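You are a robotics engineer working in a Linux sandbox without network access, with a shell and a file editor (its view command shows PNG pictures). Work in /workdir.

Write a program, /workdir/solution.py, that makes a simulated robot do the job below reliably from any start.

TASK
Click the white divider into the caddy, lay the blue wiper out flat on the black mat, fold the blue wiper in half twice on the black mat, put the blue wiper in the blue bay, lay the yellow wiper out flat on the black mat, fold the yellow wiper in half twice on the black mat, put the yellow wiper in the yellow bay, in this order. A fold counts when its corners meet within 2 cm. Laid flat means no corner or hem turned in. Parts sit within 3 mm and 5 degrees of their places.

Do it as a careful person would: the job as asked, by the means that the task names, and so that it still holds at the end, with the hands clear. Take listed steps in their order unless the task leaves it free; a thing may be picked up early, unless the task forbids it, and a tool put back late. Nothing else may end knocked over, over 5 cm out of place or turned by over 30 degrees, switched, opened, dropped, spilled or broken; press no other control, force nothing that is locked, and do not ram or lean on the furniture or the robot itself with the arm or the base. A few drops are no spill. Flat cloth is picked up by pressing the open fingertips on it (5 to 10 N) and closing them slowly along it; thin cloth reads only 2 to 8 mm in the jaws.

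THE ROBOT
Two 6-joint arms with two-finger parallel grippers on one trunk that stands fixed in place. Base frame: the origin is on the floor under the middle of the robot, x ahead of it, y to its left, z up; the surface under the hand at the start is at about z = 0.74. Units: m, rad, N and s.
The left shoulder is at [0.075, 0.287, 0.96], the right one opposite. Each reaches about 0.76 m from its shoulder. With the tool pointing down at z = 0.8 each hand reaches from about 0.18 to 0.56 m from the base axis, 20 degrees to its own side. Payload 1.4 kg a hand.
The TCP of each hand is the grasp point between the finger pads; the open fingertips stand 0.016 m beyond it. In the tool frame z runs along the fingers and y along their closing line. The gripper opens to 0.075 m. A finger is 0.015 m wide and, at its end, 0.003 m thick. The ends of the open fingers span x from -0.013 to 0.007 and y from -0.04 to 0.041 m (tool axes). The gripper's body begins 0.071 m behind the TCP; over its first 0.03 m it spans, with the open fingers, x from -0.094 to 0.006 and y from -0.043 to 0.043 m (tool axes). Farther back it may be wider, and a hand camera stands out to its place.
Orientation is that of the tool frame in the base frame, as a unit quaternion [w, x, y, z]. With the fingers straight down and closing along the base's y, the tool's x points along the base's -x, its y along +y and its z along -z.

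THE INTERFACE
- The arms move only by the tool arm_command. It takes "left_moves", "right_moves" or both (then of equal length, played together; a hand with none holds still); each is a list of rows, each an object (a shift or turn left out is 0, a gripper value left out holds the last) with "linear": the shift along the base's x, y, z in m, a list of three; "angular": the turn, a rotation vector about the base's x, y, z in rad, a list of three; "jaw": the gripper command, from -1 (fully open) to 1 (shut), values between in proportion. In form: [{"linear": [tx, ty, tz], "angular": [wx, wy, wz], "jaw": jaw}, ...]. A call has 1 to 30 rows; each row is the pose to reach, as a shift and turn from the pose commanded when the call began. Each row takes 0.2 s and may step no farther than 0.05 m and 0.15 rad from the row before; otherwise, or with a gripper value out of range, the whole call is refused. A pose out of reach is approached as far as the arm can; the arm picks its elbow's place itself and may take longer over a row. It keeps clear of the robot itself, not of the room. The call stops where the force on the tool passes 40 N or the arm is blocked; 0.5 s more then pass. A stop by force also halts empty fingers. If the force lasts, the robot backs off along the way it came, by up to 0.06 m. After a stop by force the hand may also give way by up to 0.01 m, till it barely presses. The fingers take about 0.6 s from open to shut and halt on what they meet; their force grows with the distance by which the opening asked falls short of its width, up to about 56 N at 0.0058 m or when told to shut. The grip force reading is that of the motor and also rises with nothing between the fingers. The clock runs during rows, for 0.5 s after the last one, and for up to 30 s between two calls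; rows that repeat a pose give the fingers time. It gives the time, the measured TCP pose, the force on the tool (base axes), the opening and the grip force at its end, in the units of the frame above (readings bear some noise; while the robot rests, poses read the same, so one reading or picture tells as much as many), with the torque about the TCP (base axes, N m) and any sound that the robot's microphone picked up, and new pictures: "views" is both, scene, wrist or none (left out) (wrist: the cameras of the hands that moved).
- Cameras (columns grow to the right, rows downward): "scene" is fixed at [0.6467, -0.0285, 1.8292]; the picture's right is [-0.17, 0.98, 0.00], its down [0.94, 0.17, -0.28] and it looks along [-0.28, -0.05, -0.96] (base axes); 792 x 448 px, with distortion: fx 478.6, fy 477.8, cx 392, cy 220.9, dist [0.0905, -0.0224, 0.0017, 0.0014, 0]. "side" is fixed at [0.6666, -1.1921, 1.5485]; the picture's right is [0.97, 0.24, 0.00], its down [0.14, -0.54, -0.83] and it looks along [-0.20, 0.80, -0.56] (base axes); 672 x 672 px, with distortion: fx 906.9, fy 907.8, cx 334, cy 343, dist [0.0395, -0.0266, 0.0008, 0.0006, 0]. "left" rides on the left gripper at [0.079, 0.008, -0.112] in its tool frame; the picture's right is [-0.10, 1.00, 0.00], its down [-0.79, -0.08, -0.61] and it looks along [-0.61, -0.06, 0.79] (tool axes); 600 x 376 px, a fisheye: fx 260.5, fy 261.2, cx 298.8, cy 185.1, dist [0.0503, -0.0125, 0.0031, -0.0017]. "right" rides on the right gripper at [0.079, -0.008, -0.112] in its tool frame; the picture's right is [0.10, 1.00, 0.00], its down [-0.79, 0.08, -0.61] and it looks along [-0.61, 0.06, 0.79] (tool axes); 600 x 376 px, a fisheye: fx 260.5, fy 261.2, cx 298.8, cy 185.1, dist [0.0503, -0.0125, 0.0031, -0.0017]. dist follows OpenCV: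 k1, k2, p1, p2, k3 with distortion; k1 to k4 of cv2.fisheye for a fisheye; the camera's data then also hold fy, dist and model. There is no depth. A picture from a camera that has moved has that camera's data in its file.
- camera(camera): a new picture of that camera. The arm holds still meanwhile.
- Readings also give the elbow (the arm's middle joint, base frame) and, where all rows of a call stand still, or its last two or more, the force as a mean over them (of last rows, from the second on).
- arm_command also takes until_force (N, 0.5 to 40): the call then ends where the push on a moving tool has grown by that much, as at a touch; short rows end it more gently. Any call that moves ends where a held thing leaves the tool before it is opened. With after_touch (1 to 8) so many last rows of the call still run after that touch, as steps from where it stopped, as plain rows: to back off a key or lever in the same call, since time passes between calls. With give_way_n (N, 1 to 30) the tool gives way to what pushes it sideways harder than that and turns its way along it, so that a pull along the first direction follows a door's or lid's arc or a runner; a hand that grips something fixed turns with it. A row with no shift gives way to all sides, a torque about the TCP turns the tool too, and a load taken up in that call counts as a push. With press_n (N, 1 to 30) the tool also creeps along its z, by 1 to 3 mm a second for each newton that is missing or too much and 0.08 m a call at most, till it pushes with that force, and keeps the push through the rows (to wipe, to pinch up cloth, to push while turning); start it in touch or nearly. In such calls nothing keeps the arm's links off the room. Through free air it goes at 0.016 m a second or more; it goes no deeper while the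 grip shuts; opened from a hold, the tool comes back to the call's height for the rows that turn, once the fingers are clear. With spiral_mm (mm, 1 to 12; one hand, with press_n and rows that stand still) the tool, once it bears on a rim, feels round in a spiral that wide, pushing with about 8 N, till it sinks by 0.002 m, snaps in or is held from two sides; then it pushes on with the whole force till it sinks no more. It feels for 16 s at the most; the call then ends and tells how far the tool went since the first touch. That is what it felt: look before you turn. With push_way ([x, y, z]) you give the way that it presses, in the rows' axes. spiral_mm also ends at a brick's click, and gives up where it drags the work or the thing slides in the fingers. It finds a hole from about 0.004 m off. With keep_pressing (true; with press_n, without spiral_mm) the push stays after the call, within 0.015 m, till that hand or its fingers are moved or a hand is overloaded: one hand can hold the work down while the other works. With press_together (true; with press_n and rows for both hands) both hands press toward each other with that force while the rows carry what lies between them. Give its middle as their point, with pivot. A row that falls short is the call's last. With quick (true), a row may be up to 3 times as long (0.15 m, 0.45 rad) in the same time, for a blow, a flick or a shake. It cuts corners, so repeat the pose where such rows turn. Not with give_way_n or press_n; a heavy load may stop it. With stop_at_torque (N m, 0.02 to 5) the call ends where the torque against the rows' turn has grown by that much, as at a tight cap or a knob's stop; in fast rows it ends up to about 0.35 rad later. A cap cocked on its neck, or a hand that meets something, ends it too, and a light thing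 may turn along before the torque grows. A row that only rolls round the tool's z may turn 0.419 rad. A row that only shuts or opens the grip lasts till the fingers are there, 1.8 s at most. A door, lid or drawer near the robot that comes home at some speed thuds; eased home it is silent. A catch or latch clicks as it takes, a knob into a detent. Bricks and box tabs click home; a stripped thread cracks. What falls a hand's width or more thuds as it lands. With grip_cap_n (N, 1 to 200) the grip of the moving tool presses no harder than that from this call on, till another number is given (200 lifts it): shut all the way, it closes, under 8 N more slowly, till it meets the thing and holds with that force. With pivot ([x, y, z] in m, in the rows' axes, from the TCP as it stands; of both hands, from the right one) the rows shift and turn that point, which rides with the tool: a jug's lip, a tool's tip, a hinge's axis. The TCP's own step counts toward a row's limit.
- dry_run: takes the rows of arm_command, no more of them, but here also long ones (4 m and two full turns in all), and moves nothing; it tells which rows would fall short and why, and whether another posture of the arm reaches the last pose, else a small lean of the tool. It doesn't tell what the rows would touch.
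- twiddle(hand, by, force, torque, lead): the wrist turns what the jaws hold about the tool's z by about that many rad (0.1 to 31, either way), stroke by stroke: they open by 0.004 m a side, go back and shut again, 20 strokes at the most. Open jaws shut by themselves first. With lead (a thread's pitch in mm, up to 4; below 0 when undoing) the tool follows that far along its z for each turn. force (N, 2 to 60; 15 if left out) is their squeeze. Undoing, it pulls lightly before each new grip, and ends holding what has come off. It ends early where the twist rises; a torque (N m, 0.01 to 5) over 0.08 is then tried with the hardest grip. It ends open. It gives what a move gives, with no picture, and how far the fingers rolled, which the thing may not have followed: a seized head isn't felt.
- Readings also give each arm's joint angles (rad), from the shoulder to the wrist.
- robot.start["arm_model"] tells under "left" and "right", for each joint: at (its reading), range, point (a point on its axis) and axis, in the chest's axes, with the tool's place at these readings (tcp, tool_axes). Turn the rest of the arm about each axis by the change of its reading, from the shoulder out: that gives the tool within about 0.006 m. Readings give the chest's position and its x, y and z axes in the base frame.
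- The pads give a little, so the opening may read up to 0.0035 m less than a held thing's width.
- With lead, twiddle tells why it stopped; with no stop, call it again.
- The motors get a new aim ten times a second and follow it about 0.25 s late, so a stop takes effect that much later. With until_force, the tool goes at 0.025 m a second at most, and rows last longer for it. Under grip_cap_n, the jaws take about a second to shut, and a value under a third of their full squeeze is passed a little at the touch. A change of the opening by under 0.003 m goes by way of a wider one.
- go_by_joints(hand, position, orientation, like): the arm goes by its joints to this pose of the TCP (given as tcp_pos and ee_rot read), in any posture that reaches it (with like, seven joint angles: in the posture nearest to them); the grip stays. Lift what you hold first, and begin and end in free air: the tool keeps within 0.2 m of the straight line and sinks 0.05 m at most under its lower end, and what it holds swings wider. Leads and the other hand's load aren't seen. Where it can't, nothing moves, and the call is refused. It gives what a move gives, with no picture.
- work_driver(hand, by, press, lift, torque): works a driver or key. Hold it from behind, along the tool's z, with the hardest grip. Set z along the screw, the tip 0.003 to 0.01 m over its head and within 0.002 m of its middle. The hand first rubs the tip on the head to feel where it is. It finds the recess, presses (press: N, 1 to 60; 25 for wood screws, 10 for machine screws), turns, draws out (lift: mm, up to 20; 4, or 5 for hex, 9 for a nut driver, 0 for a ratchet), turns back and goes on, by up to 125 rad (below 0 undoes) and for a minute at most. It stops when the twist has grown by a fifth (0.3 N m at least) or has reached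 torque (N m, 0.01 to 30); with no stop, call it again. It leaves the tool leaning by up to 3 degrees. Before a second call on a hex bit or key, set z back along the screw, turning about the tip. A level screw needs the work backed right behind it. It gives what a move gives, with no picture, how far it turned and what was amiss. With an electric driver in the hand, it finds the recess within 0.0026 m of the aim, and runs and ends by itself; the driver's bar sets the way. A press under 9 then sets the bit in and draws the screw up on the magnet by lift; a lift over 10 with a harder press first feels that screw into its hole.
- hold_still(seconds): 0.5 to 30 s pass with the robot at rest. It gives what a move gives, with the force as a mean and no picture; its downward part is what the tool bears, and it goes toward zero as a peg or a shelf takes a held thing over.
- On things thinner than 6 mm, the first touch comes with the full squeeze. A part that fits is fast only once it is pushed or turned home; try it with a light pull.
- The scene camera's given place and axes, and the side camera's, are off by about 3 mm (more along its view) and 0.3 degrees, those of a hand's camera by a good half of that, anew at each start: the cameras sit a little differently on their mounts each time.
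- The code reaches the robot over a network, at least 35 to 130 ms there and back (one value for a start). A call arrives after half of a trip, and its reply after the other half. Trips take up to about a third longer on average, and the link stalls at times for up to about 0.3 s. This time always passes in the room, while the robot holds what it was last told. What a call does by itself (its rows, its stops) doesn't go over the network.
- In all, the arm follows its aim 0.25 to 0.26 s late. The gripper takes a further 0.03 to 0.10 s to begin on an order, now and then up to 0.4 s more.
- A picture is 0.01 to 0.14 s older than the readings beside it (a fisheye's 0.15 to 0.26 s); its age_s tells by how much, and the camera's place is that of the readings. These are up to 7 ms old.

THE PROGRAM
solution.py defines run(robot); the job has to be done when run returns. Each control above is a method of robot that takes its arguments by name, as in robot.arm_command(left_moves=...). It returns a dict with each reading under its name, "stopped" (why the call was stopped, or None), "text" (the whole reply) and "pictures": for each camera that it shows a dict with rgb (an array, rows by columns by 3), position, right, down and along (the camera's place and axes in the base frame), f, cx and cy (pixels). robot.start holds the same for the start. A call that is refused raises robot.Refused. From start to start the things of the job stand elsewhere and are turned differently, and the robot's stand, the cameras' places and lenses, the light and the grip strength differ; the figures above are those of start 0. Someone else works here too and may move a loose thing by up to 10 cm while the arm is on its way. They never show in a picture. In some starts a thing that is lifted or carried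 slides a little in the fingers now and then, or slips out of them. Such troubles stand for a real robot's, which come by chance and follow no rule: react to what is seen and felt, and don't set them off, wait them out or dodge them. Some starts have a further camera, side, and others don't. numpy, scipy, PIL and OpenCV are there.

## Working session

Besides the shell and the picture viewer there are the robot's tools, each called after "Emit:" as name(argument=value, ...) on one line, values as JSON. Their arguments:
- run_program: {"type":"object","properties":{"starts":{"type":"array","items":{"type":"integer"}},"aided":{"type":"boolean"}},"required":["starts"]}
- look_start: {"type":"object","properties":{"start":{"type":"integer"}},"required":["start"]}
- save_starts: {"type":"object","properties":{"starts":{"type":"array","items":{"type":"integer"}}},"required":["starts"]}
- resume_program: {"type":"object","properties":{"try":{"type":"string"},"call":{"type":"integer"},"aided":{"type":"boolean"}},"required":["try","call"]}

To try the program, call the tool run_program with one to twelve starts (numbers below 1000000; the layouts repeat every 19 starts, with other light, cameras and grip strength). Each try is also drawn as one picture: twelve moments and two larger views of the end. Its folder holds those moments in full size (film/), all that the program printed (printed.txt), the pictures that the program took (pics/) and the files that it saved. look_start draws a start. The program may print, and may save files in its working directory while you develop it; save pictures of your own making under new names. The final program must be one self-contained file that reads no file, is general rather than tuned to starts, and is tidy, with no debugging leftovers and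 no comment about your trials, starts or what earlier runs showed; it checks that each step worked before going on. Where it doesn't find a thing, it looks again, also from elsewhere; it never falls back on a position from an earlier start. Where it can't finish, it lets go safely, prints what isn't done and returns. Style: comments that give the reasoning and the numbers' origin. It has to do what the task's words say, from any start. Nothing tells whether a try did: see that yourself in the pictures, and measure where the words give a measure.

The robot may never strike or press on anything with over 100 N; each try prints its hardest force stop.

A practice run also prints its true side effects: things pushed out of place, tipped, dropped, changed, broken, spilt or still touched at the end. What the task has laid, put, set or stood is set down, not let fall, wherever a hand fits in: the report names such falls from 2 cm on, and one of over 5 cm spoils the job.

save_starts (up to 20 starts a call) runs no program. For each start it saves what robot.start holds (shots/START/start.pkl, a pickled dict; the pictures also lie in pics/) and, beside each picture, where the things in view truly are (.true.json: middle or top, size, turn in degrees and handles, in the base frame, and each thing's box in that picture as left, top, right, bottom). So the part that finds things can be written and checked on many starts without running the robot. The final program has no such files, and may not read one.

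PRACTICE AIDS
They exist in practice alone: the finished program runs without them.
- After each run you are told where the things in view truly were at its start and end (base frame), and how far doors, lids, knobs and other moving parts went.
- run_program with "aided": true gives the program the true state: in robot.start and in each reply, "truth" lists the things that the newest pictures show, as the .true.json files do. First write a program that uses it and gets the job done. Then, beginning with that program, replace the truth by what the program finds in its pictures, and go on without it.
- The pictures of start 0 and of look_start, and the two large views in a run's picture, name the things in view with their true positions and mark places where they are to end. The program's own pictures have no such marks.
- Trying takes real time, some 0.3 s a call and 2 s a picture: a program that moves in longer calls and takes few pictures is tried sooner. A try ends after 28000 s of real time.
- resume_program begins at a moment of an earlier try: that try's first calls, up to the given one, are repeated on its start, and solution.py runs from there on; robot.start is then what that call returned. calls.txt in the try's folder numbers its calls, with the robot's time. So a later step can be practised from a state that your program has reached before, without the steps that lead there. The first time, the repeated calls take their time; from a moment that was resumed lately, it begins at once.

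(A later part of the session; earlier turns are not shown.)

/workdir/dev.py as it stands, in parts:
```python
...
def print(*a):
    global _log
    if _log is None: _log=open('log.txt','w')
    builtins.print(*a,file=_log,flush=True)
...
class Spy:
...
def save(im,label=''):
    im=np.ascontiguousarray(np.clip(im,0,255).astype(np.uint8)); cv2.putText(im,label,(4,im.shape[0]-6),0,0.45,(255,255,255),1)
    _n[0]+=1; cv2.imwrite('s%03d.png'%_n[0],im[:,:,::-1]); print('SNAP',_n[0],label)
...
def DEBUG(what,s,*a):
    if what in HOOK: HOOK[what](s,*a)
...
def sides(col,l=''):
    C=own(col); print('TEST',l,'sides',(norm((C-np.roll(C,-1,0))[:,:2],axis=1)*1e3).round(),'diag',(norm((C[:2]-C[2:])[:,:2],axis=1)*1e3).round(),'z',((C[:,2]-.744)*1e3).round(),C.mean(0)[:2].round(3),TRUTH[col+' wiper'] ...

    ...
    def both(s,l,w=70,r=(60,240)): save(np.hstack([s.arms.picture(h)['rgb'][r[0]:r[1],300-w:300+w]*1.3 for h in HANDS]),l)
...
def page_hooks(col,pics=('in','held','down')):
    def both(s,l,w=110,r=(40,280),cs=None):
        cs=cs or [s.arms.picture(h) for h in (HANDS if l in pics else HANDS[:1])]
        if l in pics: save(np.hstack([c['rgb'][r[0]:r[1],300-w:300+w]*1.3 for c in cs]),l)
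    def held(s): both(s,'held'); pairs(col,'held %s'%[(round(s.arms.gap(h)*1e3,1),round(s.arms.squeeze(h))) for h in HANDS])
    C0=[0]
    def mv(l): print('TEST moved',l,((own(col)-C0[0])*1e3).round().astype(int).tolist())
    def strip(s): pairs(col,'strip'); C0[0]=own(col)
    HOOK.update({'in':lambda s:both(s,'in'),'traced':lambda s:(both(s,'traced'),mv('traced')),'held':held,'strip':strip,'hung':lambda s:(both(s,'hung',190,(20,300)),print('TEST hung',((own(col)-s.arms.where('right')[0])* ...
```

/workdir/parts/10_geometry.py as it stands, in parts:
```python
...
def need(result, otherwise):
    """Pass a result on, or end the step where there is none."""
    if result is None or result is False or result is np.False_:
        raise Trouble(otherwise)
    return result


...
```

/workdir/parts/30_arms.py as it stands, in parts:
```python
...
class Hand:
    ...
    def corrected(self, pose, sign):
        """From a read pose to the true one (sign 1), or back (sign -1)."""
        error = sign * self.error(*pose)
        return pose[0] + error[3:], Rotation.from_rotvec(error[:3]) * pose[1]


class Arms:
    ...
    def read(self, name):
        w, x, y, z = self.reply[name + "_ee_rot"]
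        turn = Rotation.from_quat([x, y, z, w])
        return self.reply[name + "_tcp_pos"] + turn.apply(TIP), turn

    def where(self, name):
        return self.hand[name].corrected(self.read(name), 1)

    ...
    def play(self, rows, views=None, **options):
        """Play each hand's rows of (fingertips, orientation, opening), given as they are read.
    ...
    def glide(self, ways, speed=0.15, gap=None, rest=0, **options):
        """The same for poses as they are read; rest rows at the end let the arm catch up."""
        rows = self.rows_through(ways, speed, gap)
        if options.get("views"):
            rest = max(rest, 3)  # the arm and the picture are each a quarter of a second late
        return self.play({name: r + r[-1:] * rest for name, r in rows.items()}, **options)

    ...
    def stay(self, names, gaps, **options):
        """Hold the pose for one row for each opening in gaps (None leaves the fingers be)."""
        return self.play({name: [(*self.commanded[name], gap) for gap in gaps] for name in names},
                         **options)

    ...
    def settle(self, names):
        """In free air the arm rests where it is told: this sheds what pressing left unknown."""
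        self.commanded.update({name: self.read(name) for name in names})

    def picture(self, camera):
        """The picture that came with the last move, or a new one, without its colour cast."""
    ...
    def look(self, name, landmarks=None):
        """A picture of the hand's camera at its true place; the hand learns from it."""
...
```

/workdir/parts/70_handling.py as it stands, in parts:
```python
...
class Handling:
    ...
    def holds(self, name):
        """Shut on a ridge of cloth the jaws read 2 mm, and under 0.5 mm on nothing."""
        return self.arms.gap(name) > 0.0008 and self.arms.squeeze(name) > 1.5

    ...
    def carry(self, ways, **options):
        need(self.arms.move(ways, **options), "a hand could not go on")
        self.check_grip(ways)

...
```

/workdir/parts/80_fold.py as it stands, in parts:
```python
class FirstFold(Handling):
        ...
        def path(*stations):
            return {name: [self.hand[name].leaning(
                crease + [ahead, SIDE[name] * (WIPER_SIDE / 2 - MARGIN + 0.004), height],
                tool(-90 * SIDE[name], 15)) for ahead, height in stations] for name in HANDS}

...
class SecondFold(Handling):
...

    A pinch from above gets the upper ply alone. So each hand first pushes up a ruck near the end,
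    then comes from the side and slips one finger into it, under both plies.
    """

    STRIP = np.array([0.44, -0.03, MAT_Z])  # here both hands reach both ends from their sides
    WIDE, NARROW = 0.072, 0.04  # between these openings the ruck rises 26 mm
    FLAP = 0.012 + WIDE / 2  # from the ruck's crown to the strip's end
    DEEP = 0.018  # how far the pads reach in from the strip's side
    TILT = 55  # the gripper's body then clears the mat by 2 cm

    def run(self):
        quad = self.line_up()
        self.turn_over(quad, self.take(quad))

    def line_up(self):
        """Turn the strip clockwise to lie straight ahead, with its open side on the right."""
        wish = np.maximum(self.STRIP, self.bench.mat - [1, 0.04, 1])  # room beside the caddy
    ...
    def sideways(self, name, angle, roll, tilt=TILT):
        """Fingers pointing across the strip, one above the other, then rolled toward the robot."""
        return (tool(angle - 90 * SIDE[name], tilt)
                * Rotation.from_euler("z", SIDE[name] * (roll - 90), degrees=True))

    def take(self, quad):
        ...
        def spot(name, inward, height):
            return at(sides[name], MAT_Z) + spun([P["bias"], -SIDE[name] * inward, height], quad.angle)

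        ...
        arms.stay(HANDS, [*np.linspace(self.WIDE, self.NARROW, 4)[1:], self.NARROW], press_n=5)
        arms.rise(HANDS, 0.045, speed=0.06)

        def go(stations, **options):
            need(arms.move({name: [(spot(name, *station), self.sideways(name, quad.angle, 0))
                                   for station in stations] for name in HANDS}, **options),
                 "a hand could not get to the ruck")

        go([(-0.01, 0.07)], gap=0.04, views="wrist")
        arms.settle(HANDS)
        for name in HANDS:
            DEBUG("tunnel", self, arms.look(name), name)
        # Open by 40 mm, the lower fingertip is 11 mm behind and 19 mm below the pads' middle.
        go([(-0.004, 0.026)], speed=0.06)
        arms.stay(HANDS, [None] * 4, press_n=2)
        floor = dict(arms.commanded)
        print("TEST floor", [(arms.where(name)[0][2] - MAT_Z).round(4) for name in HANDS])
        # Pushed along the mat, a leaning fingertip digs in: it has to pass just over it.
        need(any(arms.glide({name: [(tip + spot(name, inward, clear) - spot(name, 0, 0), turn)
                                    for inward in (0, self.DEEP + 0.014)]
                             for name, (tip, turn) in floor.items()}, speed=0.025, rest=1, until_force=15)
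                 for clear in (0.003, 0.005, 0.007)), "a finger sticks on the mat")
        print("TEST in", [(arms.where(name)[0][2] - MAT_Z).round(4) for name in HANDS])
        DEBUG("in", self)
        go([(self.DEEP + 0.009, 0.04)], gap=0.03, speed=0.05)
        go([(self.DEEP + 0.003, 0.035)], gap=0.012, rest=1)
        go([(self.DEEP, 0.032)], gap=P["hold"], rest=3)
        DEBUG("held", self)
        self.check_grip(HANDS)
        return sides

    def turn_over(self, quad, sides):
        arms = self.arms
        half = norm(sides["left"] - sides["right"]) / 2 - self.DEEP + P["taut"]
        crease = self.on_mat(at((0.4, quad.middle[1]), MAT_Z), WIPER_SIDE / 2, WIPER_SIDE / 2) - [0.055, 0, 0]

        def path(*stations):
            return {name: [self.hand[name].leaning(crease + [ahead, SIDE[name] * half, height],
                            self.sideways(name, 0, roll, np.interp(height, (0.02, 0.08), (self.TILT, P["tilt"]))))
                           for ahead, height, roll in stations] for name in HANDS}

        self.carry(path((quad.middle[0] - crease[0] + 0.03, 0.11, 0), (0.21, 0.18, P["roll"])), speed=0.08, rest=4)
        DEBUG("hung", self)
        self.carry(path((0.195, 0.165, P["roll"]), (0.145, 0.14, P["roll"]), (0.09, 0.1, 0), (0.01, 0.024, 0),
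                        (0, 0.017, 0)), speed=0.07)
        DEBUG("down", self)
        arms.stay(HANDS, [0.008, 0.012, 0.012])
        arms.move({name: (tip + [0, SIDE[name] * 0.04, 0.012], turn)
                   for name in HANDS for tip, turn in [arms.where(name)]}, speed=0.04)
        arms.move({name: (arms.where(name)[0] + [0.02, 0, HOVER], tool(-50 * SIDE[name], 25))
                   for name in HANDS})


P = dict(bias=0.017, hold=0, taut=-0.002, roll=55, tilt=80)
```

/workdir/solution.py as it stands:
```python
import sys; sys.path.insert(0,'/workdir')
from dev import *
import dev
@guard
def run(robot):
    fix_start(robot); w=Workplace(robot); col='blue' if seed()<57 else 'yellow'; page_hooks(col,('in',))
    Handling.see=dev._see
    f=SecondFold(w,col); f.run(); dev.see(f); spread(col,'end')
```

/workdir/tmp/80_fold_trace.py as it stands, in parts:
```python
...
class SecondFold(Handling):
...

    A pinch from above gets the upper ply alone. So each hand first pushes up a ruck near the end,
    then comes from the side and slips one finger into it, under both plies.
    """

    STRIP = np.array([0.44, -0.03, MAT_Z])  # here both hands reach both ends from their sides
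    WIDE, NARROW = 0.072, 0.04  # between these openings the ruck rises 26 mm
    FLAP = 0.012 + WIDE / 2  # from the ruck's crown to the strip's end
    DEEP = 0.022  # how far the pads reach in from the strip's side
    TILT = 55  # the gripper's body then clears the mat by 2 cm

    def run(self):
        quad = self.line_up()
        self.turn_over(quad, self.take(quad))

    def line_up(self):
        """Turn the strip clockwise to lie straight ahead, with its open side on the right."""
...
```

View /workdir/tmp/a.png

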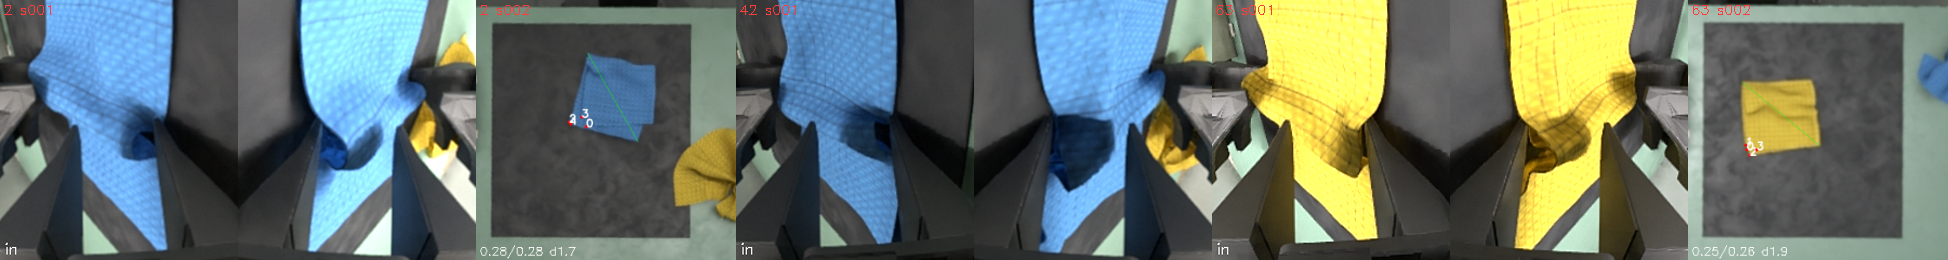

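```bash
cd /workdir; for n in $(seq -f %03g 71 94); do d=$(ls -d runs/${n}_* | head -1); echo "== ${d#runs/}"; grep -E "TEST (held|hung|end|flat|laid|free|moved)" $d/log.txt | grep -v hung1 | sed 's/^TEST //' | cut -c1-120 | head -6; done
```

```text
== 071_start2
== 072_start2
== 073_start2
== 074_start51
== 075_start57
== 076_start41
== 077_start2
held [(0.0027, 46.6), (0.0088, 8.7)]
hung [0.0025, 0.0022]
hung pairs [15. 76. -9.] [-57. 146. -78.] top 1.028
free left [0.339  0.0566 0.743 ] [-31.  23.   0.]
free right [ 0.36   -0.1054  0.743 ] [-10.   5.   0.]
free left [0.343  0.0566 0.743 ] [4. 0. 0.]
== 078_start2
held [(0.0024, 46.1), (0.0019, 47.0)]
hung [0.0024, 0.0019]
hung pairs [41. 72. -9.] [ -63.  159. -116.] top 1.025
free left [0.347 0.059 0.743] [-23.  30.   0.]
free right [ 0.362  -0.1056  0.743 ] [-8.  7.  0.]
free left [0.352 0.058 0.743] [ 5. -1.  0.]
== 079_start63
held [(0.0051, 8.6), (0.0055, 6.7)]
hung [0.0052, 0.0034]
hung pairs [ 11. -18.   8.] [-6. -1.  7.] top 1.028
free left [0.33   0.0186 0.743 ] [-40. -26.   0.]
free right [ 0.341  -0.1231  0.743 ] [-29. -27.   0.]
free left [0.342  0.0196 0.743 ] [12.  1.  0.]
== 080_start2
moved [-20.  17.  19. -19.] left gap 0.0049 12.5
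flat 0.0028 22.8
hung spread 28 [[0, 0, 0], [-21, -1, 13], [-27, -7, 14], [-4, -11, 23]] top 0.921
laid spread 30 [[0, 0, 0], [-23, -3, 3], [-28, -12, 0], [-5, 0, 3]] top 0.774
end spread 30 [[0, 0, 0], [-22, -2, 3], [-28, -10, 0], [-4, 1, 3]] top 0.767
== 081_start2
moved [-18.  20.  22. -18.] left gap 0.0049 9.1
flat 0.003 14.0
hung spread 57 [[0, 0, 0], [-17, -14, 0], [-27, -18, -5], [30, -15, 33]] top 0.912
laid spread 50 [[0, 0, 0], [-36, -31, 7], [-35, -36, 0], [-18, -6, 4]] top 0.769
end spread 50 [[0, 0, 0], [-36, -31, 7], [-35, -36, 0], [-17, -5, 4]] top 0.765
== 082_start63
moved [-20.  22.  22. -18.] left gap 0.0031 56.1
flat 0.003 6.4
hung spread 172 [[0, 0, 0], [-91, -6, -22], [-154, 76, -57], [-7, 70, -53]] top 0.908
laid spread 147 [[0, 0, 0], [-28, -20, 6], [-35, 58, -1], [43, 109, 1]] top 0.782
end spread 148 [[0, 0, 0], [-26, -19, 6], [-33, 59, -1], [50, 108, -3]] top 0.78
== 083_start42
== 084_start75
== 085_start2
== 086_start42
held [(1.6, 58), (2.6, 58)] pairs [ 12.   0. -16.] [4. 0. 0.] top 0.777
end spread 43 [[0, 0, 0], [43, -3, 0], [39, -4, 1], [11, -14, 4]] top 0.772
== 087_start2
moved in [[-15, -2, 0], [17, -3, 0], [17, -1, 1], [-16, -1, 0]]
moved traced [[14, 20, 0], [28, -13, 0], [28, -11, 3], [17, 24, 2]]
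moved traced [[12, 9, 0], [41, 40, 0], [41, 42, 2], [-2, 10, 0]]
held [(2.1, 55), (1.6, 55)] pairs [17.  3. -1.] [ 2.  0. -6.] top 0.773
end spread 189 [[0, 0, 0], [-164, -57, 0], [-167, -56, 1], [-156, -106, 0]] top 0.788
== 088_start42
moved in [[-14, -1, 0], [17, -3, 0], [16, -2, 1], [-13, 1, 0]]
moved traced [[0, 6, 0], [29, -12, 0], [28, -11, 0], [4, 12, 0]]
moved traced [[4, -21, 0], [39, 25, 0], [38, 28, 0], [3, -8, 9]]
held [(2.0, 58), (1.8, 58)] pairs [ 17. -19. -18.] [ 5. -3.  1.] top 0.771
end spread 155 [[0, 0, 0], [-128, -63, 2], [-133, -60, 0], [-127, -89, 11]] top 0.791
== 089_start2
held [(2.0, 55), (2.2, 55)] pairs [ 7.  2. -1.] [ 3.  1. -6.] top 0.785
hung z0.768 spread 70 [[0, 0, 0], [-60, 7, -5], [-70, -1, -3], [-1, -6, 15]] top 0.899
end spread 41 [[0, 0, 0], [-33, 11, 0], [-41, 4, 0], [-10, -2, 1]] top 0.766
== 090_start42
held [(1.7, 58), (1.9, 58)] pairs [12. -2. -2.] [4. 1. 1.] top 0.783
hung z0.775 spread 79 [[0, 0, 0], [-78, 9, 5], [-73, -4, 5], [-3, 1, 18]] top 0.898
end spread 42 [[0, 0, 0], [-32, 4, 0], [-42, -2, 2], [-12, 1, 2]] top 0.766
== 091_start63
held [(2.4, 6), (1.8, 56)] pairs [ 2. -3.  4.] [7. 0. 2.] top 0.783
hung z0.775 spread 99 [[0, 0, 0], [-99, -6, 12], [-91, 3, -5], [-8, 9, -4]] top 0.897
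end spread 58 [[0, 0, 0], [-58, -6, 0], [-35, 1, -6], [-2, 4, -3]] top 0.764
== 092_start2
held [(1.6, 55), (2.2, 55)] pairs [ 6.  2. -1.] [ 4. -1. -8.] top 0.784
hung z0.784 spread 36 [[0, 0, 0], [-18, -7, -22], [-26, -13, -25], [9, -6, 21]] top 0.925
end spread 26 [[0, 0, 0], [-17, -10, 4], [-21, -15, 0], [-16, -6, 6]] top 0.78
== 093_start42
held [(1.6, 58), (1.8, 59)] pairs [12. -3. -2.] [5. 0. 1.] top 0.782
hung z0.793 spread 58 [[0, 0, 0], [-57, 10, -15], [-51, 2, -28], [-10, -1, 25]] top 0.928
end spread 27 [[0, 0, 0], [-4, 7, -5], [-25, 9, 6], [-16, 0, 7]] top 0.777
== 094_start63
```

```bash
cd /workdir; ls runs/099_start42/pics runs/090_start42/pics | tr '\n' ' '; grep -E "take|turn_over|>>" runs/099*/log.txt | cut -c1-200 | tail -14;  grep -E "take|turn_over|>>" runs/090*/log.txt | cut -c1-200 | tail -14
```

```text
runs/090_start42/pics: 067_scene.json 067_scene.png 068_scene.json 068_scene.png 069_scene.json 069_scene.png 070_left.json 070_left.png 070_right.json 070_right.png 076_scene.json 076_scene.png 077_left.json 077_left.png 077_right.json 077_right.png 083_left.json 083_left.png 083_right.json 083_right.png 086_left.json 086_left.png 090_left.json 090_left.png 091_right.json 091_right.png 094_left.json 094_left.png 095_right.json 095_right.png 097_left.json 097_left.png 102_scene.json 102_scene.png  runs/099_start42/pics: 079_scene.json 079_scene.png 080_scene.json 080_scene.png 081_scene.json 081_scene.png 082_left.json 082_left.png 082_right.json 082_right.png 088_left.json 088_left.png 088_right.json 088_right.png 093_left.json 093_left.png 094_right.json 094_right.png 098_left.json 098_left.png #4 take/touch/glide t179(+2.2) | l [0.464, 0.0112, 0.765] F[0.6, 0.6, 7.4] gap 72.1 g0 | r [0.47, -0.0991, 0.7687] F[-2.2, -1.0, 2.1] gap 72.4 g0
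#5 take/touch/stay t181(+1.4) | l [0.464, 0.011, 0.7649] F[0.24, 0.6, 6.32] gap 72.3 g0 | r [0.4693, -0.0988, 0.7672] F[-0.96, -1.13, 6.92] gap 72.4 g0
#6 take/stay t183(+1.8) | l [0.4654, 0.0094, 0.7648] F[-2.31, 1.84, 6.5] gap 39.6 g0 | r [0.4715, -0.0971, 0.7672] F[-0.36, -0.74, 6.98] gap 39.8 g1
#7 take/rise/glide t184(+1.4) | l [0.4626, 0.0114, 0.8034] F[0.4, 0.4, -1.2] gap 39.2 g0 | r [0.4684, -0.0989, 0.8039] F[-1.5, -1.0, -0.3] gap 39.6 g0
#8 take/go/glide t188(+4.0) | l [0.4624, 0.047, 0.8215] F[1.34, -0.32, -1.06] gap 39.2 g0 | r [0.4608, -0.133, 0.8202] F[2.12, -0.05, -0.95] gap 39.6 g0
#9 take/go/glide t190(+1.5) | l [0.4613, 0.038, 0.781] F[-2.8, 1.5, 1.7] gap 39.2 g0 | r [0.4604, -0.1301, 0.7743] F[-0.1, -0.9, 2.1] gap 39.6 g0
#10 take/stay t191(+1.4) | l [0.4615, 0.0383, 0.7721] F[-2.22, 0.75, 1.5] gap 39.2 g0 | r [0.4601, -0.1301, 0.7663] F[-1.12, -0.61, 1.55] gap 39.5 g0
#11 take/<genexpr>/glide t193(+2.4) | l [0.4604, 0.0053, 0.775] F[-4.1, 2.0, 2.2] gap 39.2 g0 | r [0.4603, -0.0973, 0.7684] F[-1.1, 0.5, 0.4] gap 39.6 g0
#14 take/go/glide t194(+1.2) | l [0.4593, 0.0065, 0.7909] F[-1.0, 0.2, -0.1] gap 29.8 g0 | r [0.4598, -0.0956, 0.7858] F[3.0, -0.6, -3.1] gap 29.6 g0
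#15 take/go/glide t196(+1.1) | l [0.4603, 0.0125, 0.7873] F[-1.2, 0.5, 0.7] gap 11.7 g0 | r [0.4602, -0.101, 0.7824] F[-1.7, 0.3, 1.5] gap 11.7 g0
#16 take/go/glide t197(+1.4) | l [0.4611, 0.0153, 0.7844] F[-0.31, -0.03, 1.31] gap 1.1 g58 | r [0.4608, -0.1047, 0.7793] F[-0.08, 0.33, 0.87] gap 1.9 g58
#18 turn_over/carry/glide t202(+4.6) | l [0.552, 0.0185, 0.9248] F[-3.71, 0.34, 0.35] gap 0.8 g58 | r [0.5545, -0.1043, 0.9213] F[-4.23, 0.77, 0.57] gap 1.9 g58
    self.turn_over(quad, self.take(quad))
  File "/workdir/parts/80_fold.py", line 116, in turn_over
#10 take/touch/glide t173(+2.1) | l [0.4463, 0.0108, 0.7659] F[0.1, 1.4, 4.3] gap 72.3 g0 | r [0.4531, -0.0975, 0.7688] F[-0.9, 0.4, 1.8] gap 72.4 g0
#11 take/touch/stay t174(+1.4) | l [0.4461, 0.0112, 0.7649] F[-1.6, 2.07, 6.28] gap 72.3 g0 | r [0.4526, -0.0972, 0.7674] F[-1.03, -0.68, 6.61] gap 72.4 g0
#12 take/stay t177(+2.4) | l [0.447, 0.0087, 0.7654] F[0.75, 0.93, 7.37] gap 40.2 g0 | r [0.4544, -0.0947, 0.7673] F[-0.72, -0.51, 7.55] gap 40.0 g1
#13 take/rise/glide t178(+1.5) | l [0.4451, 0.0107, 0.804] F[0.8, 0.7, -0.8] gap 40.2 g0 | r [0.4516, -0.0974, 0.805] F[0.1, 0.7, -1.9] gap 39.1 g0
#14 take/go/glide t182(+4.0) | l [0.4442, 0.0448, 0.8232] F[0.99, 0.02, -0.67] gap 40.2 g0 | r [0.4433, -0.1328, 0.8214] F[-0.04, 0.16, -0.16] gap 39.1 g0
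#15 take/go/glide t185(+3.0) | l [0.4438, 0.0088, 0.7734] F[-1.2, 3.4, 3.2] gap 40.1 g0 | r [0.443, -0.0973, 0.7676] F[-0.7, -0.4, 3.0] gap 39.4 g0
#17 take/go/glide t187(+1.3) | l [0.4422, 0.008, 0.7937] F[0.5, 0.3, -0.3] gap 30.2 g0 | r [0.4422, -0.0972, 0.7881] F[3.1, -0.7, -2.0] gap 30.2 g0
#18 take/go/glide t188(+1.0) | l [0.4429, 0.0135, 0.7898] F[-0.6, 0.1, -0.3] gap 12.1 g0 | r [0.4424, -0.1033, 0.784] F[-0.8, -0.5, 1.4] gap 12.8 g0
#19 take/go/glide t189(+1.4) | l [0.4429, 0.0167, 0.7859] F[-2.17, 0.28, 1.02] gap 1.7 g58 | r [0.4423, -0.1053, 0.7816] F[-2.16, 0.25, 0.88] gap 1.9 g58
#22 turn_over/carry/glide t193(+4.3) | l [0.5334, 0.016, 0.9033] F[-3.31, 0.37, 0.98] gap 1.7 g58 | r [0.5324, -0.106, 0.8951] F[-3.61, 1.1, 1.16] gap 1.9 g58
#25 turn_over/carry/glide t198(+4.6) | l [0.3424, 0.0154, 0.7732] F[2.1, -0.2, -1.5] gap 1.4 g58 | r [0.3434, -0.1043, 0.7667] F[2.6, 0.4, -2.1] gap 1.9 g58
#27 turn_over/stay t199(+1.5) | l [0.3432, 0.0165, 0.7728] F[-0.08, -0.01, -0.12] gap 12.7 g0 | r [0.3433, -0.1044, 0.7656] F[0.2, -0.48, -0.89] gap 12.3 g0
#28 turn_over/glide t201(+1.9) | l [0.3435, 0.0577, 0.7829] F[1.1, -1.5, -1.1] gap 12.7 g0 | r [0.3413, -0.1459, 0.774] F[-0.6, 0.4, -1.3] gap 12.3 g0
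#29 turn_over/glide t204(+2.6) | l [0.3605, 0.0496, 0.8579] F[-0.6, 0.2, -1.0] gap 12.7 g0 | r [0.3611, -0.1353, 0.859] F[1.5, 1.4, -1.0] gap 12.3 g0
```

```bash
cd /workdir; python3 - <<'E'
import cv2,numpy as np
def g(p): 
    im=cv2.imread(p); return np.clip(im[20:320,140:460]*1.3,0,255).astype(np.uint8)
a=[g('runs/099_start42/pics/'+n+'.png') for n in('088_left','093_left','098_left','088_right','094_right')]
b=[g('runs/090_start42/pics/'+n+'.png') for n in('083_left','086_left','090_left','083_right','091_right')]
cv2.imwrite('tmp/a.png',np.vstack([np.hstack(a),np.hstack(b)]))
E
```

```text
(no output)
```

View /workdir/tmp/a.png

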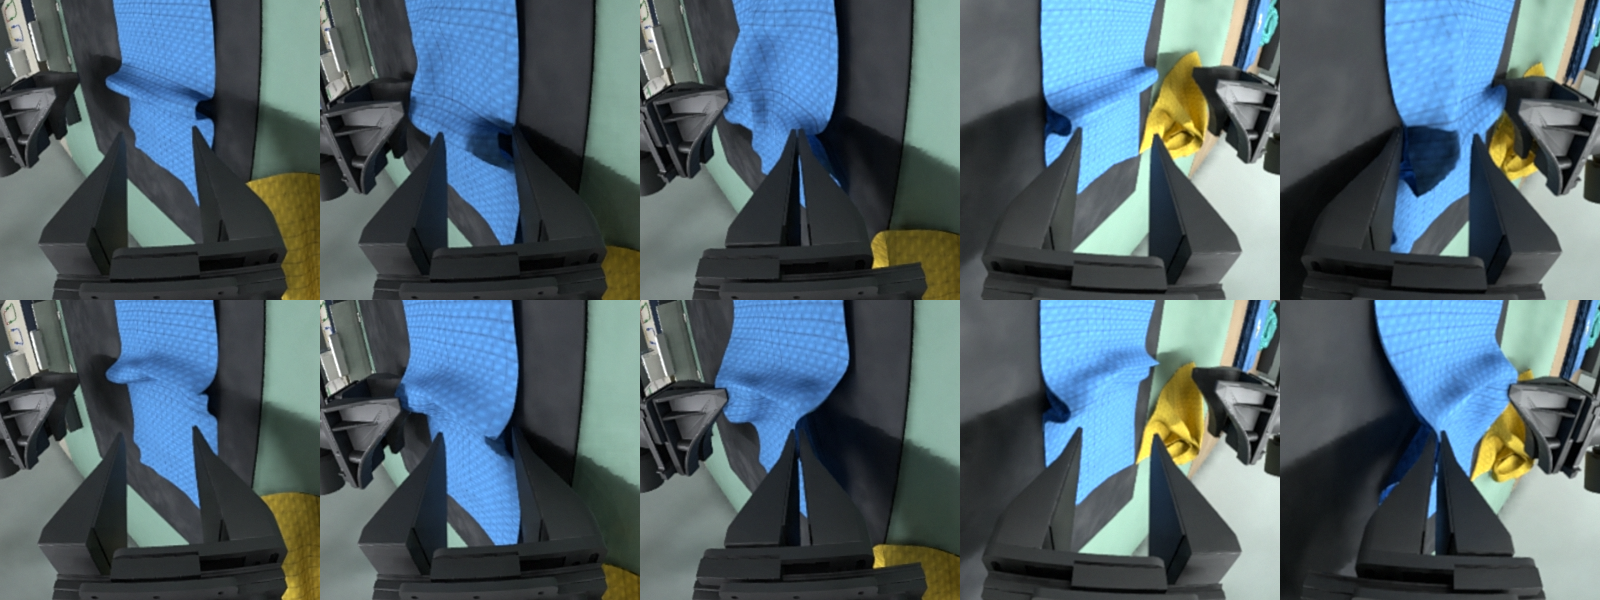

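```bash
cd /workdir; for f in $(grep -l "TEST 20 " runs/*/log.txt); do echo "== $f"; grep -E "TEST (shut|hang|free|laid)" $f | sed 's/^TEST //' | cut -c1-150 | head -7; done | head -60
```

```text
== runs/023_start2/log.txt
shut 0.0073 0.0075 0.1 1.7 [0.744 0.744 0.751 0.746] [-17.  21.  20. -20.]
laid spread 260 [[0, 0, 0], [-256, -8, 0], [-260, -9, 9], [-6, -2, 2]] top 0.767
free spread 278 [[0, 0, 0], [-273, -1, 0], [-278, -1, 9], [-6, -3, 1]] top 0.756
== runs/024_start2/log.txt
shut 0.0039 0.0037 3.4 0.0 [0.744 0.744 0.748 0.745] [ -6.   8.  18. -15.]
laid spread 92 [[0, 0, 0], [-77, 44, 0], [-78, 48, 0], [-8, -10, 1]] top 0.784
free spread 97 [[0, 0, 0], [-80, 46, 0], [-83, 50, 0], [-8, -9, 1]] top 0.785
== runs/026_start2/log.txt
shut 0.0061 0.0098 16.7 41.1 [0.744 0.744 0.75  0.746] [-24.  25.  26. -29.]
laid spread 44 [[0, 0, 0], [-34, -9, 1], [-41, -17, 0], [-12, -11, 0]] top 0.776
free spread 45 [[0, 0, 0], [-35, -8, 2], [-42, -16, 0], [-12, -11, 0]] top 0.771
== runs/027_start2/log.txt
shut 0.0046 0.0092 8.4 35.6 [0.744 0.744 0.751 0.745] [-15.  22.  24. -20.]
laid spread 46 [[0, 0, 0], [22, 17, 5], [15, 9, 2], [45, -9, -1]] top 0.777
    must(a.move(seq((L+drag,L+clear,0)),speed=0.1,rest=4,views='wrist')); print('TEST hang',own('blue')[:,2])
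== runs/031_start2/log.txt
shut 0.0048 0.0049 46.1 3.2 [0.744 0.744 0.752 0.745] [-20.  17.  46. -29.] [ 2.  9. -5.  0.]
hang 0.0066 0.0044 22.9 6.5 [0.77  0.779 0.797 0.792] [-252.   13.   -5. -249.] [ -2.   4. -15.  -9.]
laid spread 44 [[0, 0, 0], [-7, 5, 1], [9, -11, 7], [32, -15, 3]] top 0.774
free spread 44 [[0, 0, 0], [-7, 5, 1], [7, -10, 9], [32, -15, 2]] top 0.771
== runs/032_start2/log.txt
shut 0.0059 0.0041 18.6 1.9 [0.744 0.744 0.75  0.745] [ -4.  12.  21. -11.] [22. 15. 11. 18.]
hang 0.0057 0.0037 18.6 0.4 [0.744 0.746 0.763 0.762] [-221.   10.    6. -247.] [55. 44. 21. 22.]
laid spread 31 [[0, 0, 0], [-15, -6, 0], [-4, -31, 1], [-2, -22, 0]] top 0.773
free spread 33 [[0, 0, 0], [-15, -3, 0], [-9, -32, 3], [-2, -22, 3]] top 0.773
== runs/033_start2/log.txt
shut 0.0068 0.0033 18.5 54.7 [0.744 0.744 0.75  0.745] [-10.  26.  28. -18.] [13.  3.  4. 10.]
hang 0.0068 0.0033 19.1 55.0 [0.748 0.778 0.783 0.77 ] [-261.   26.   13. -255.] [20. -3. -9.  6.]
laid spread 41 [[0, 0, 0], [26, -27, -1], [27, -31, 4], [24, -15, -1]] top 0.77
free spread 40 [[0, 0, 0], [25, -28, -1], [25, -31, 7], [24, -16, -1]] top 0.767
```

```bash
cd /workdir; sed -i 's/return self.arms.gap(name) > 0.0008 and/return self.arms.gap(name) > 0.0005 and/' parts/70_handling.py
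python3 - <<'E'
p='/workdir/parts/80_fold.py'; s=open(p).read()
a=s.index('        self.carry(path((quad.middle[0] - crease[0] + 0.03'); b=s.index('        DEBUG("down", self)')
s=s[:a]+'''        self.carry(path((quad.middle[0] - crease[0] + 0.03, 0.11, 0), (0.2, 0.175, 0)), speed=0.08, rest=4)
        for k, Q in enumerate(TRIALS):
            P.update(Q); print("TEST trial", Q)
            half = norm(sides["left"] - sides["right"]) / 2 - self.DEEP + P["taut"]
            if k: self.carry(path((0.1, 0.11, 0), (0.2, 0.175, 0)), speed=0.08, rest=4)
            DEBUG("hung", self)
            self.carry(path((0.185, 0.155, 0), (0.12, 0.125, 0), (0.01, 0.024, 0), (0, 0.017, 0)), speed=0.07)
    '''+s[b:]
s+='''TRIALS = [dict(tilt=80), dict(tilt=55), dict(tilt=80, taut=-0.008), dict(tilt=80, taut=-0.002)]
'''
s=s.replace("DEEP = 0.018 ","DEEP = 0.022 ").replace("self.DEEP + 0.014)]","self.DEEP + 0.012)]")
open(p,'w').write(s)
E
sed -i "s/('in',)/('in','hung')/" solution.py; python3 - <<'E'
p='/workdir/dev.py'; s=open(p).read()
s=s.replace("'hung':lambda s:(both(s,'hung',190,(20,300)),print('TEST hung',((own","'hung':lambda s:(save(s.arms.picture('right')['rgb'][20:330,60:400]*1.4,'hung'),print('TEST hung',((own")
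open(p,'w').write(s)
E
```

```text
(no output)
```

Emit:
resume_program(try="089_start2", call=85, aided=true)

```text
start 2: the program ran to its end; ended at 347 s after 37 calls; force stops 0; side effects: none; picture: runs/101_start2/film.png
truly, at the start (base frame, m): white divider middle [0.424, -0.333, 0.771], turned 2.0 degrees; blue wiper middle [0.321, 0.248, 0.762], its own corners [[0.276, 0.338, 0.741], [0.282, 0.236, 0.741], [0.331, 0.142, 0.741], [0.39, 0.315, 0.743]], 30% lying open; black mat top [0.47, -0.09, 0.743], turned -90.0 degrees; blue bay top [0.356, -0.46, 0.744], turned -90.0 degrees; yellow wiper middle [0.576, 0.195, 0.758], its own corners [[0.566, 0.26, 0.741], [0.625, 0.181, 0.741], [0.621, 0.081, 0.744], [0.458, 0.233, 0.741]], 33% lying open; yellow bay top [0.544, -0.46, 0.744], turned -90.0 degrees; wiper caddy middle [0.45, -0.46, 0.758], turned -90.0 degrees
truly, at the end (base frame, m): white divider middle [0.424, -0.333, 0.771], turned 2.0 degrees; blue wiper middle [0.401, -0.037, 0.749], its own corners [[0.469, -0.098, 0.751], [0.466, -0.112, 0.75], [0.461, -0.116, 0.744], [0.459, -0.1, 0.751]], 27% lying open; black mat top [0.47, -0.09, 0.743], turned -90.0 degrees; blue bay top [0.356, -0.46, 0.744], turned -90.0 degrees; yellow wiper middle [0.576, 0.195, 0.758], its own corners [[0.566, 0.26, 0.741], [0.625, 0.181, 0.741], [0.621, 0.081, 0.744], [0.458, 0.233, 0.741]], 33% lying open; yellow bay top [0.544, -0.46, 0.744], turned -90.0 degrees; wiper caddy middle [0.45, -0.46, 0.758], turned -90.0 degrees; folded blue t-shirt middle [0.452, 0.801, 0.769], turned -89.0 degrees
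```

Emit:
resume_program(try="090_start42", call=52, aided=true)

```text
start 42: the program ran to its end; ended at 250 s after 38 calls; force stops 0; side effects: none; picture: runs/102_start42/film.png
truly, at the start (base frame, m): white divider middle [0.428, -0.382, 0.771], turned -3.0 degrees; blue wiper middle [0.319, 0.212, 0.76], its own corners [[0.259, 0.302, 0.741], [0.279, 0.21, 0.741], [0.308, 0.121, 0.741], [0.396, 0.278, 0.743]], 29% lying open; black mat top [0.47, -0.14, 0.743], turned -90.0 degrees; blue bay top [0.356, -0.51, 0.744], turned -90.0 degrees; yellow wiper middle [0.588, 0.162, 0.758], its own corners [[0.612, 0.222, 0.743], [0.636, 0.136, 0.741], [0.6, 0.046, 0.745], [0.488, 0.24, 0.741]], 32% lying open; yellow bay top [0.544, -0.51, 0.744], turned -90.0 degrees; wiper caddy middle [0.45, -0.51, 0.758], turned -90.0 degrees
truly, at the end (base frame, m): white divider middle [0.428, -0.382, 0.771], turned -3.0 degrees; blue wiper middle [0.431, -0.029, 0.751], its own corners [[0.53, 0.015, 0.765], [0.511, 0.017, 0.745], [0.45, -0.139, 0.757], [0.467, -0.115, 0.744]], 33% lying open; black mat top [0.47, -0.14, 0.743], turned -90.0 degrees; blue bay top [0.356, -0.51, 0.744], turned -90.0 degrees; yellow wiper middle [0.587, 0.161, 0.758], its own corners [[0.612, 0.222, 0.743], [0.636, 0.136, 0.741], [0.598, 0.043, 0.746], [0.488, 0.24, 0.741]], 32% lying open; yellow bay top [0.544, -0.51, 0.744], turned -90.0 degrees; wiper caddy middle [0.45, -0.51, 0.758], turned -90.0 degrees; folded blue t-shirt middle [0.452, 0.751, 0.769], turned -89.0 degrees; folded blue t-shirt middle [0.46, 0.742, 0.749], turned -91.0 degrees
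```

Emit:
resume_program(try="091_start63", call=59, aided=true)

```text
start 63: the program ran to its end; ended at 263 s after 37 calls; force stops 0; side effects: none; picture: runs/103_start63/film.png
truly, at the start (base frame, m): white divider middle [0.374, -0.18, 0.771], turned 0.0 degrees; blue wiper middle [0.258, 0.406, 0.758], its own corners [[0.194, 0.498, 0.741], [0.236, 0.398, 0.741], [0.264, 0.302, 0.741], [0.332, 0.482, 0.743]], 32% lying open; black mat top [0.42, 0.06, 0.743], turned -90.0 degrees; blue bay top [0.306, -0.31, 0.744], turned -90.0 degrees; yellow wiper middle [0.522, 0.423, 0.757], its own corners [[0.493, 0.494, 0.741], [0.582, 0.436, 0.741], [0.597, 0.344, 0.741], [0.404, 0.427, 0.741]], 34% lying open; yellow bay top [0.494, -0.31, 0.744], turned -90.0 degrees; wiper caddy middle [0.4, -0.31, 0.758], turned -90.0 degrees
truly, at the end (base frame, m): white divider middle [0.374, -0.183, 0.771], turned 2.0 degrees; blue wiper middle [0.258, 0.406, 0.758], its own corners [[0.194, 0.498, 0.741], [0.236, 0.398, 0.741], [0.264, 0.302, 0.741], [0.333, 0.481, 0.743]], 32% lying open; black mat top [0.42, 0.06, 0.743], turned -90.0 degrees; blue bay top [0.306, -0.31, 0.744], turned -90.0 degrees; yellow wiper middle [0.403, 0.025, 0.751], its own corners [[0.473, -0.059, 0.747], [0.435, -0.044, 0.75], [0.484, -0.022, 0.749], [0.509, 0.048, 0.755]], 31% lying open; yellow bay top [0.494, -0.31, 0.744], turned -90.0 degrees; wiper caddy middle [0.4, -0.31, 0.758], turned -90.0 degrees
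```

```bash
/workdir/lg 101 103 230 '>>|Trouble|Error|TEST (held|hung|down|end|trial)|line '
```

```text
18:28:39
== 101_start2 122 347.3 s
held [(1.4, 55), (2.2, 8)] pairs [ 6.  2. -1.] [ 4.  0. -7.] top 0.785
trial {'tilt': 80}
hung [[43, -8, -120], [-22, -17, -144], [-48, -31, -137], [45, -26, -99]]
down spread 11 [[0, 0, 0], [0, 0, -2], [-9, -6, -4], [-10, -4, 2]] top 0.776
trial {'tilt': 55}
hung [[49, 0, -118], [-3, -21, -144], [-17, -31, -137], [54, -26, -91]]
down spread 17 [[0, 0, 0], [-2, -10, -2], [-9, -15, -5], [-9, -4, 1]] top 0.776
trial {'tilt': 80, 'taut': -0.008}
hung [[42, -11, -121], [-2, -25, -142], [-12, -33, -139], [42, -24, -99]]
down spread 16 [[0, 0, 0], [-4, -10, -1], [-6, -15, -19], [-10, -3, -1]] top 0.78
trial {'tilt': 80, 'taut': -0.002}
hung [[41, -9, -122], [-8, -24, -143], [-22, -31, -140], [38, -22, -101]]
down spread 19 [[0, 0, 0], [-3, -14, -1], [-7, -18, -7], [-11, -3, 0]] top 0.775
end spread 20 [[0, 0, 0], [-3, -14, -1], [-8, -18, -7], [-10, -2, 0]] top 0.778
== 102_start42 90 250.2 s
>> stopped in row 7 (right hand): the force on the tool changed by as much as was asked; the commanded pose now lies on the row's line, as far along as the tool got
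held [(1.3, 58), (1.5, 58)] pairs [17.  0. -2.] [5. 0. 0.] top 0.783
trial {'tilt': 80}
hung [[31, 64, -172], [-43, 68, -165], [-12, -39, -133], [45, -28, -92]]
down spread 120 [[0, 0, 0], [-22, 19, -2], [-68, -92, 6], [-75, -73, -4]] top 0.786
trial {'tilt': 55}
hung [[23, 89, -174], [-28, 100, -167], [8, -38, -125], [53, -34, -85]]
down spread 174 [[0, 0, 0], [-22, 0, -23], [-82, -154, -9], [-72, -134, -21]] top 0.775
trial {'tilt': 80, 'taut': -0.008}
hung [[21, 93, -173], [-14, 96, -155], [6, -52, -123], [60, -41, -89]]
down spread 176 [[0, 0, 0], [-20, -3, -23], [-82, -156, -10], [-60, -134, -23]] top 0.774
trial {'tilt': 80, 'taut': -0.002}
hung [[19, 103, -172], [-18, 104, -154], [-37, -46, -129], [57, -33, -92]]
down spread 172 [[0, 0, 0], [-19, 2, -20], [-80, -152, -7], [-63, -130, -21]] top 0.774
end spread 174 [[0, 0, 0], [-19, 2, -20], [-80, -154, -8], [-63, -130, -21]] top 0.777
== 103_start63 96 262.8 s
held [(2.1, 56), (1.9, 56)] pairs [ 3. -3.  4.] [ 6. -1.  2.] top 0.783
trial {'tilt': 80}
hung [[65, -25, -95], [-32, -17, -130], [-40, 17, -166], [36, 72, -167]]
down spread 100 [[0, 0, 0], [-38, 8, 5], [-4, 36, 11], [32, 80, 6]] top 0.774
trial {'tilt': 55}
hung [[83, -28, -81], [-9, -1, -134], [-15, 47, -174], [36, 122, -164]]
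down spread 119 [[0, 0, 0], [-19, 15, -3], [19, 54, 3], [39, 112, 6]] top 0.771
trial {'tilt': 80, 'taut': -0.008}
hung [[66, -30, -95], [-19, -12, -130], [-32, 24, -168], [25, 93, -168]]
down spread 117 [[0, 0, 0], [-30, 6, -5], [15, 45, 0], [39, 101, 6]] top 0.774
trial {'tilt': 80, 'taut': -0.002}
hung [[65, -27, -95], [-16, -11, -130], [-23, 23, -167], [32, 95, -167]]
down spread 119 [[0, 0, 0], [-38, 14, 3], [11, 36, 2], [36, 107, 8]] top 0.774
end spread 118 [[0, 0, 0], [-38, 15, 3], [11, 37, 2], [36, 107, 8]] top 0.775
```

View /workdir/tmp/a.png

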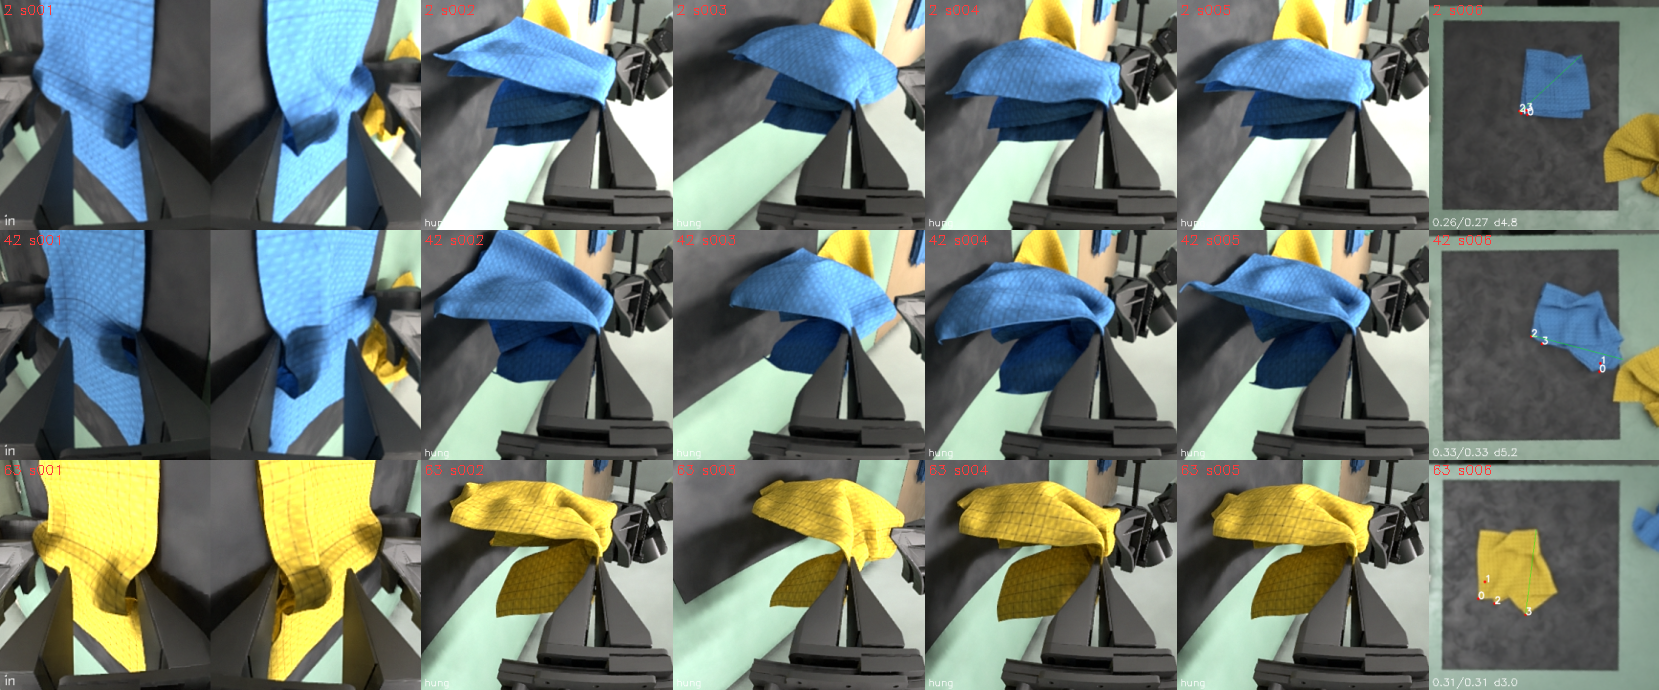

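```bash
cd /workdir; python3 - <<'E'
p='/workdir/parts/80_fold.py'; s=open(p).read()
a=s.index('        go([(-0.01, 0.07)], gap=0.04'); b=s.index('        DEBUG("held", self)')
s=s[:a]+'''        go([(-0.005, 0.08)], gap=OPEN, views="wrist")
        arms.settle(HANDS)
        for name in HANDS:
            DEBUG("tunnel", self, arms.look(name), name)
        # Wide open, the lower fingertip is 14 mm behind and 38 mm below the pads' middle.
        go([(0.002, 0.045)], speed=0.06)
        arms.stay(HANDS, [None] * 4, press_n=2)
        floor = dict(arms.commanded)
        print("TEST floor", [(arms.where(name)[0][2] - MAT_Z).round(4) for name in HANDS])
        # Pushed along the mat, a leaning fingertip digs in: it has to pass just over it.
        need(any(arms.glide({name: [(tip + spot(name, inward, clear) - spot(name, 0, 0), turn)
                                    for inward in (0, self.DEEP + 0.014)]
                             for name, (tip, turn) in floor.items()}, speed=0.025, rest=1, until_force=20)
                 for clear in (0.002, 0.0035, 0.005)), "a finger sticks on the mat")
        print("TEST in", [(arms.where(name)[0][2] - MAT_Z).round(4) for name in HANDS])
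        DEBUG("in", self)
        arms.play({name: [(*self.hand[name].corrected((spot(name, self.DEEP + 0.2 * gap, 0.036 + 0.1 * gap), self.sideways(name, quad.angle, 0)), -1), gap)
                          for gap in (0.06, 0.045, 0.03, 0.015, 0, 0, 0)] for name in HANDS})
'''+s[b:]
s=s.replace("TILT = 55 ","TILT = 70 ").replace("DEEP = 0.022","DEEP = 0.02").replace("(0.01, 0.024, 0), (0, 0.017, 0)","(0.01, 0.024, 0), (0, 0.017, 0)")
s=s.replace('np.interp(height, (0.02, 0.08), (self.TILT, P["tilt"]))','np.interp(height, (0.02, 0.08), (60, P["tilt"]))')
s=s[:s.index('TRIALS = [')]+'TRIALS = [dict(tilt=80)]\n'
open(p,'w').write(s)
E
sed -i "s/('in','hung')/('in','held','hung')/" solution.py
```

```text
(no output)
```

Emit:
resume_program(try="089_start2", call=85, aided=true)

```text
start 2: the program ran to its end; ended at 311 s after 24 calls; force stops 0; side effects: none; picture: runs/104_start2/film.png
truly, at the start (base frame, m): white divider middle [0.424, -0.333, 0.771], turned 2.0 degrees; blue wiper middle [0.321, 0.248, 0.762], its own corners [[0.276, 0.338, 0.741], [0.282, 0.236, 0.741], [0.331, 0.142, 0.741], [0.39, 0.315, 0.743]], 30% lying open; black mat top [0.47, -0.09, 0.743], turned -90.0 degrees; blue bay top [0.356, -0.46, 0.744], turned -90.0 degrees; yellow wiper middle [0.576, 0.195, 0.758], its own corners [[0.566, 0.26, 0.741], [0.625, 0.181, 0.741], [0.621, 0.081, 0.744], [0.458, 0.233, 0.741]], 33% lying open; yellow bay top [0.544, -0.46, 0.744], turned -90.0 degrees; wiper caddy middle [0.45, -0.46, 0.758], turned -90.0 degrees
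truly, at the end (base frame, m): white divider middle [0.424, -0.333, 0.771], turned 2.0 degrees; blue wiper middle [0.399, -0.039, 0.75], its own corners [[0.46, -0.108, 0.746], [0.466, -0.107, 0.744], [0.454, -0.116, 0.744], [0.442, -0.117, 0.75]], 26% lying open; black mat top [0.47, -0.09, 0.743], turned -90.0 degrees; blue bay top [0.356, -0.46, 0.744], turned -90.0 degrees; yellow wiper middle [0.576, 0.19, 0.758], its own corners [[0.567, 0.261, 0.741], [0.625, 0.181, 0.741], [0.619, 0.066, 0.744], [0.455, 0.232, 0.741]], 35% lying open; yellow bay top [0.544, -0.46, 0.744], turned -90.0 degrees; wiper caddy middle [0.45, -0.46, 0.758], turned -90.0 degrees; folded blue t-shirt middle [0.452, 0.801, 0.769], turned -89.0 degrees
```

Emit:
resume_program(try="090_start42", call=52, aided=true)

```text
start 42: the program ran to its end; ended at 221 s after 25 calls; force stops 0; side effects: none; picture: runs/105_start42/film.png
truly, at the start (base frame, m): white divider middle [0.428, -0.382, 0.771], turned -3.0 degrees; blue wiper middle [0.319, 0.212, 0.76], its own corners [[0.259, 0.302, 0.741], [0.279, 0.21, 0.741], [0.308, 0.121, 0.741], [0.396, 0.278, 0.743]], 29% lying open; black mat top [0.47, -0.14, 0.743], turned -90.0 degrees; blue bay top [0.356, -0.51, 0.744], turned -90.0 degrees; yellow wiper middle [0.588, 0.162, 0.758], its own corners [[0.612, 0.222, 0.743], [0.636, 0.136, 0.741], [0.6, 0.046, 0.745], [0.488, 0.24, 0.741]], 32% lying open; yellow bay top [0.544, -0.51, 0.744], turned -90.0 degrees; wiper caddy middle [0.45, -0.51, 0.758], turned -90.0 degrees
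truly, at the end (base frame, m): white divider middle [0.428, -0.382, 0.771], turned -3.0 degrees; blue wiper middle [0.419, -0.037, 0.753], its own corners [[0.532, -0.006, 0.744], [0.454, -0.046, 0.744], [0.457, -0.125, 0.756], [0.464, -0.112, 0.748]], 29% lying open; black mat top [0.47, -0.14, 0.743], turned -90.0 degrees; blue bay top [0.356, -0.51, 0.744], turned -90.0 degrees; yellow wiper middle [0.582, 0.144, 0.756], its own corners [[0.611, 0.221, 0.745], [0.638, 0.136, 0.741], [0.602, 0.013, 0.744], [0.466, 0.217, 0.741]], 37% lying open; yellow bay top [0.544, -0.51, 0.744], turned -90.0 degrees; wiper caddy middle [0.45, -0.51, 0.758], turned -90.0 degrees; folded blue t-shirt middle [0.452, 0.751, 0.769], turned -89.0 degrees; folded blue t-shirt middle [0.46, 0.742, 0.749], turned -91.0 degrees
```

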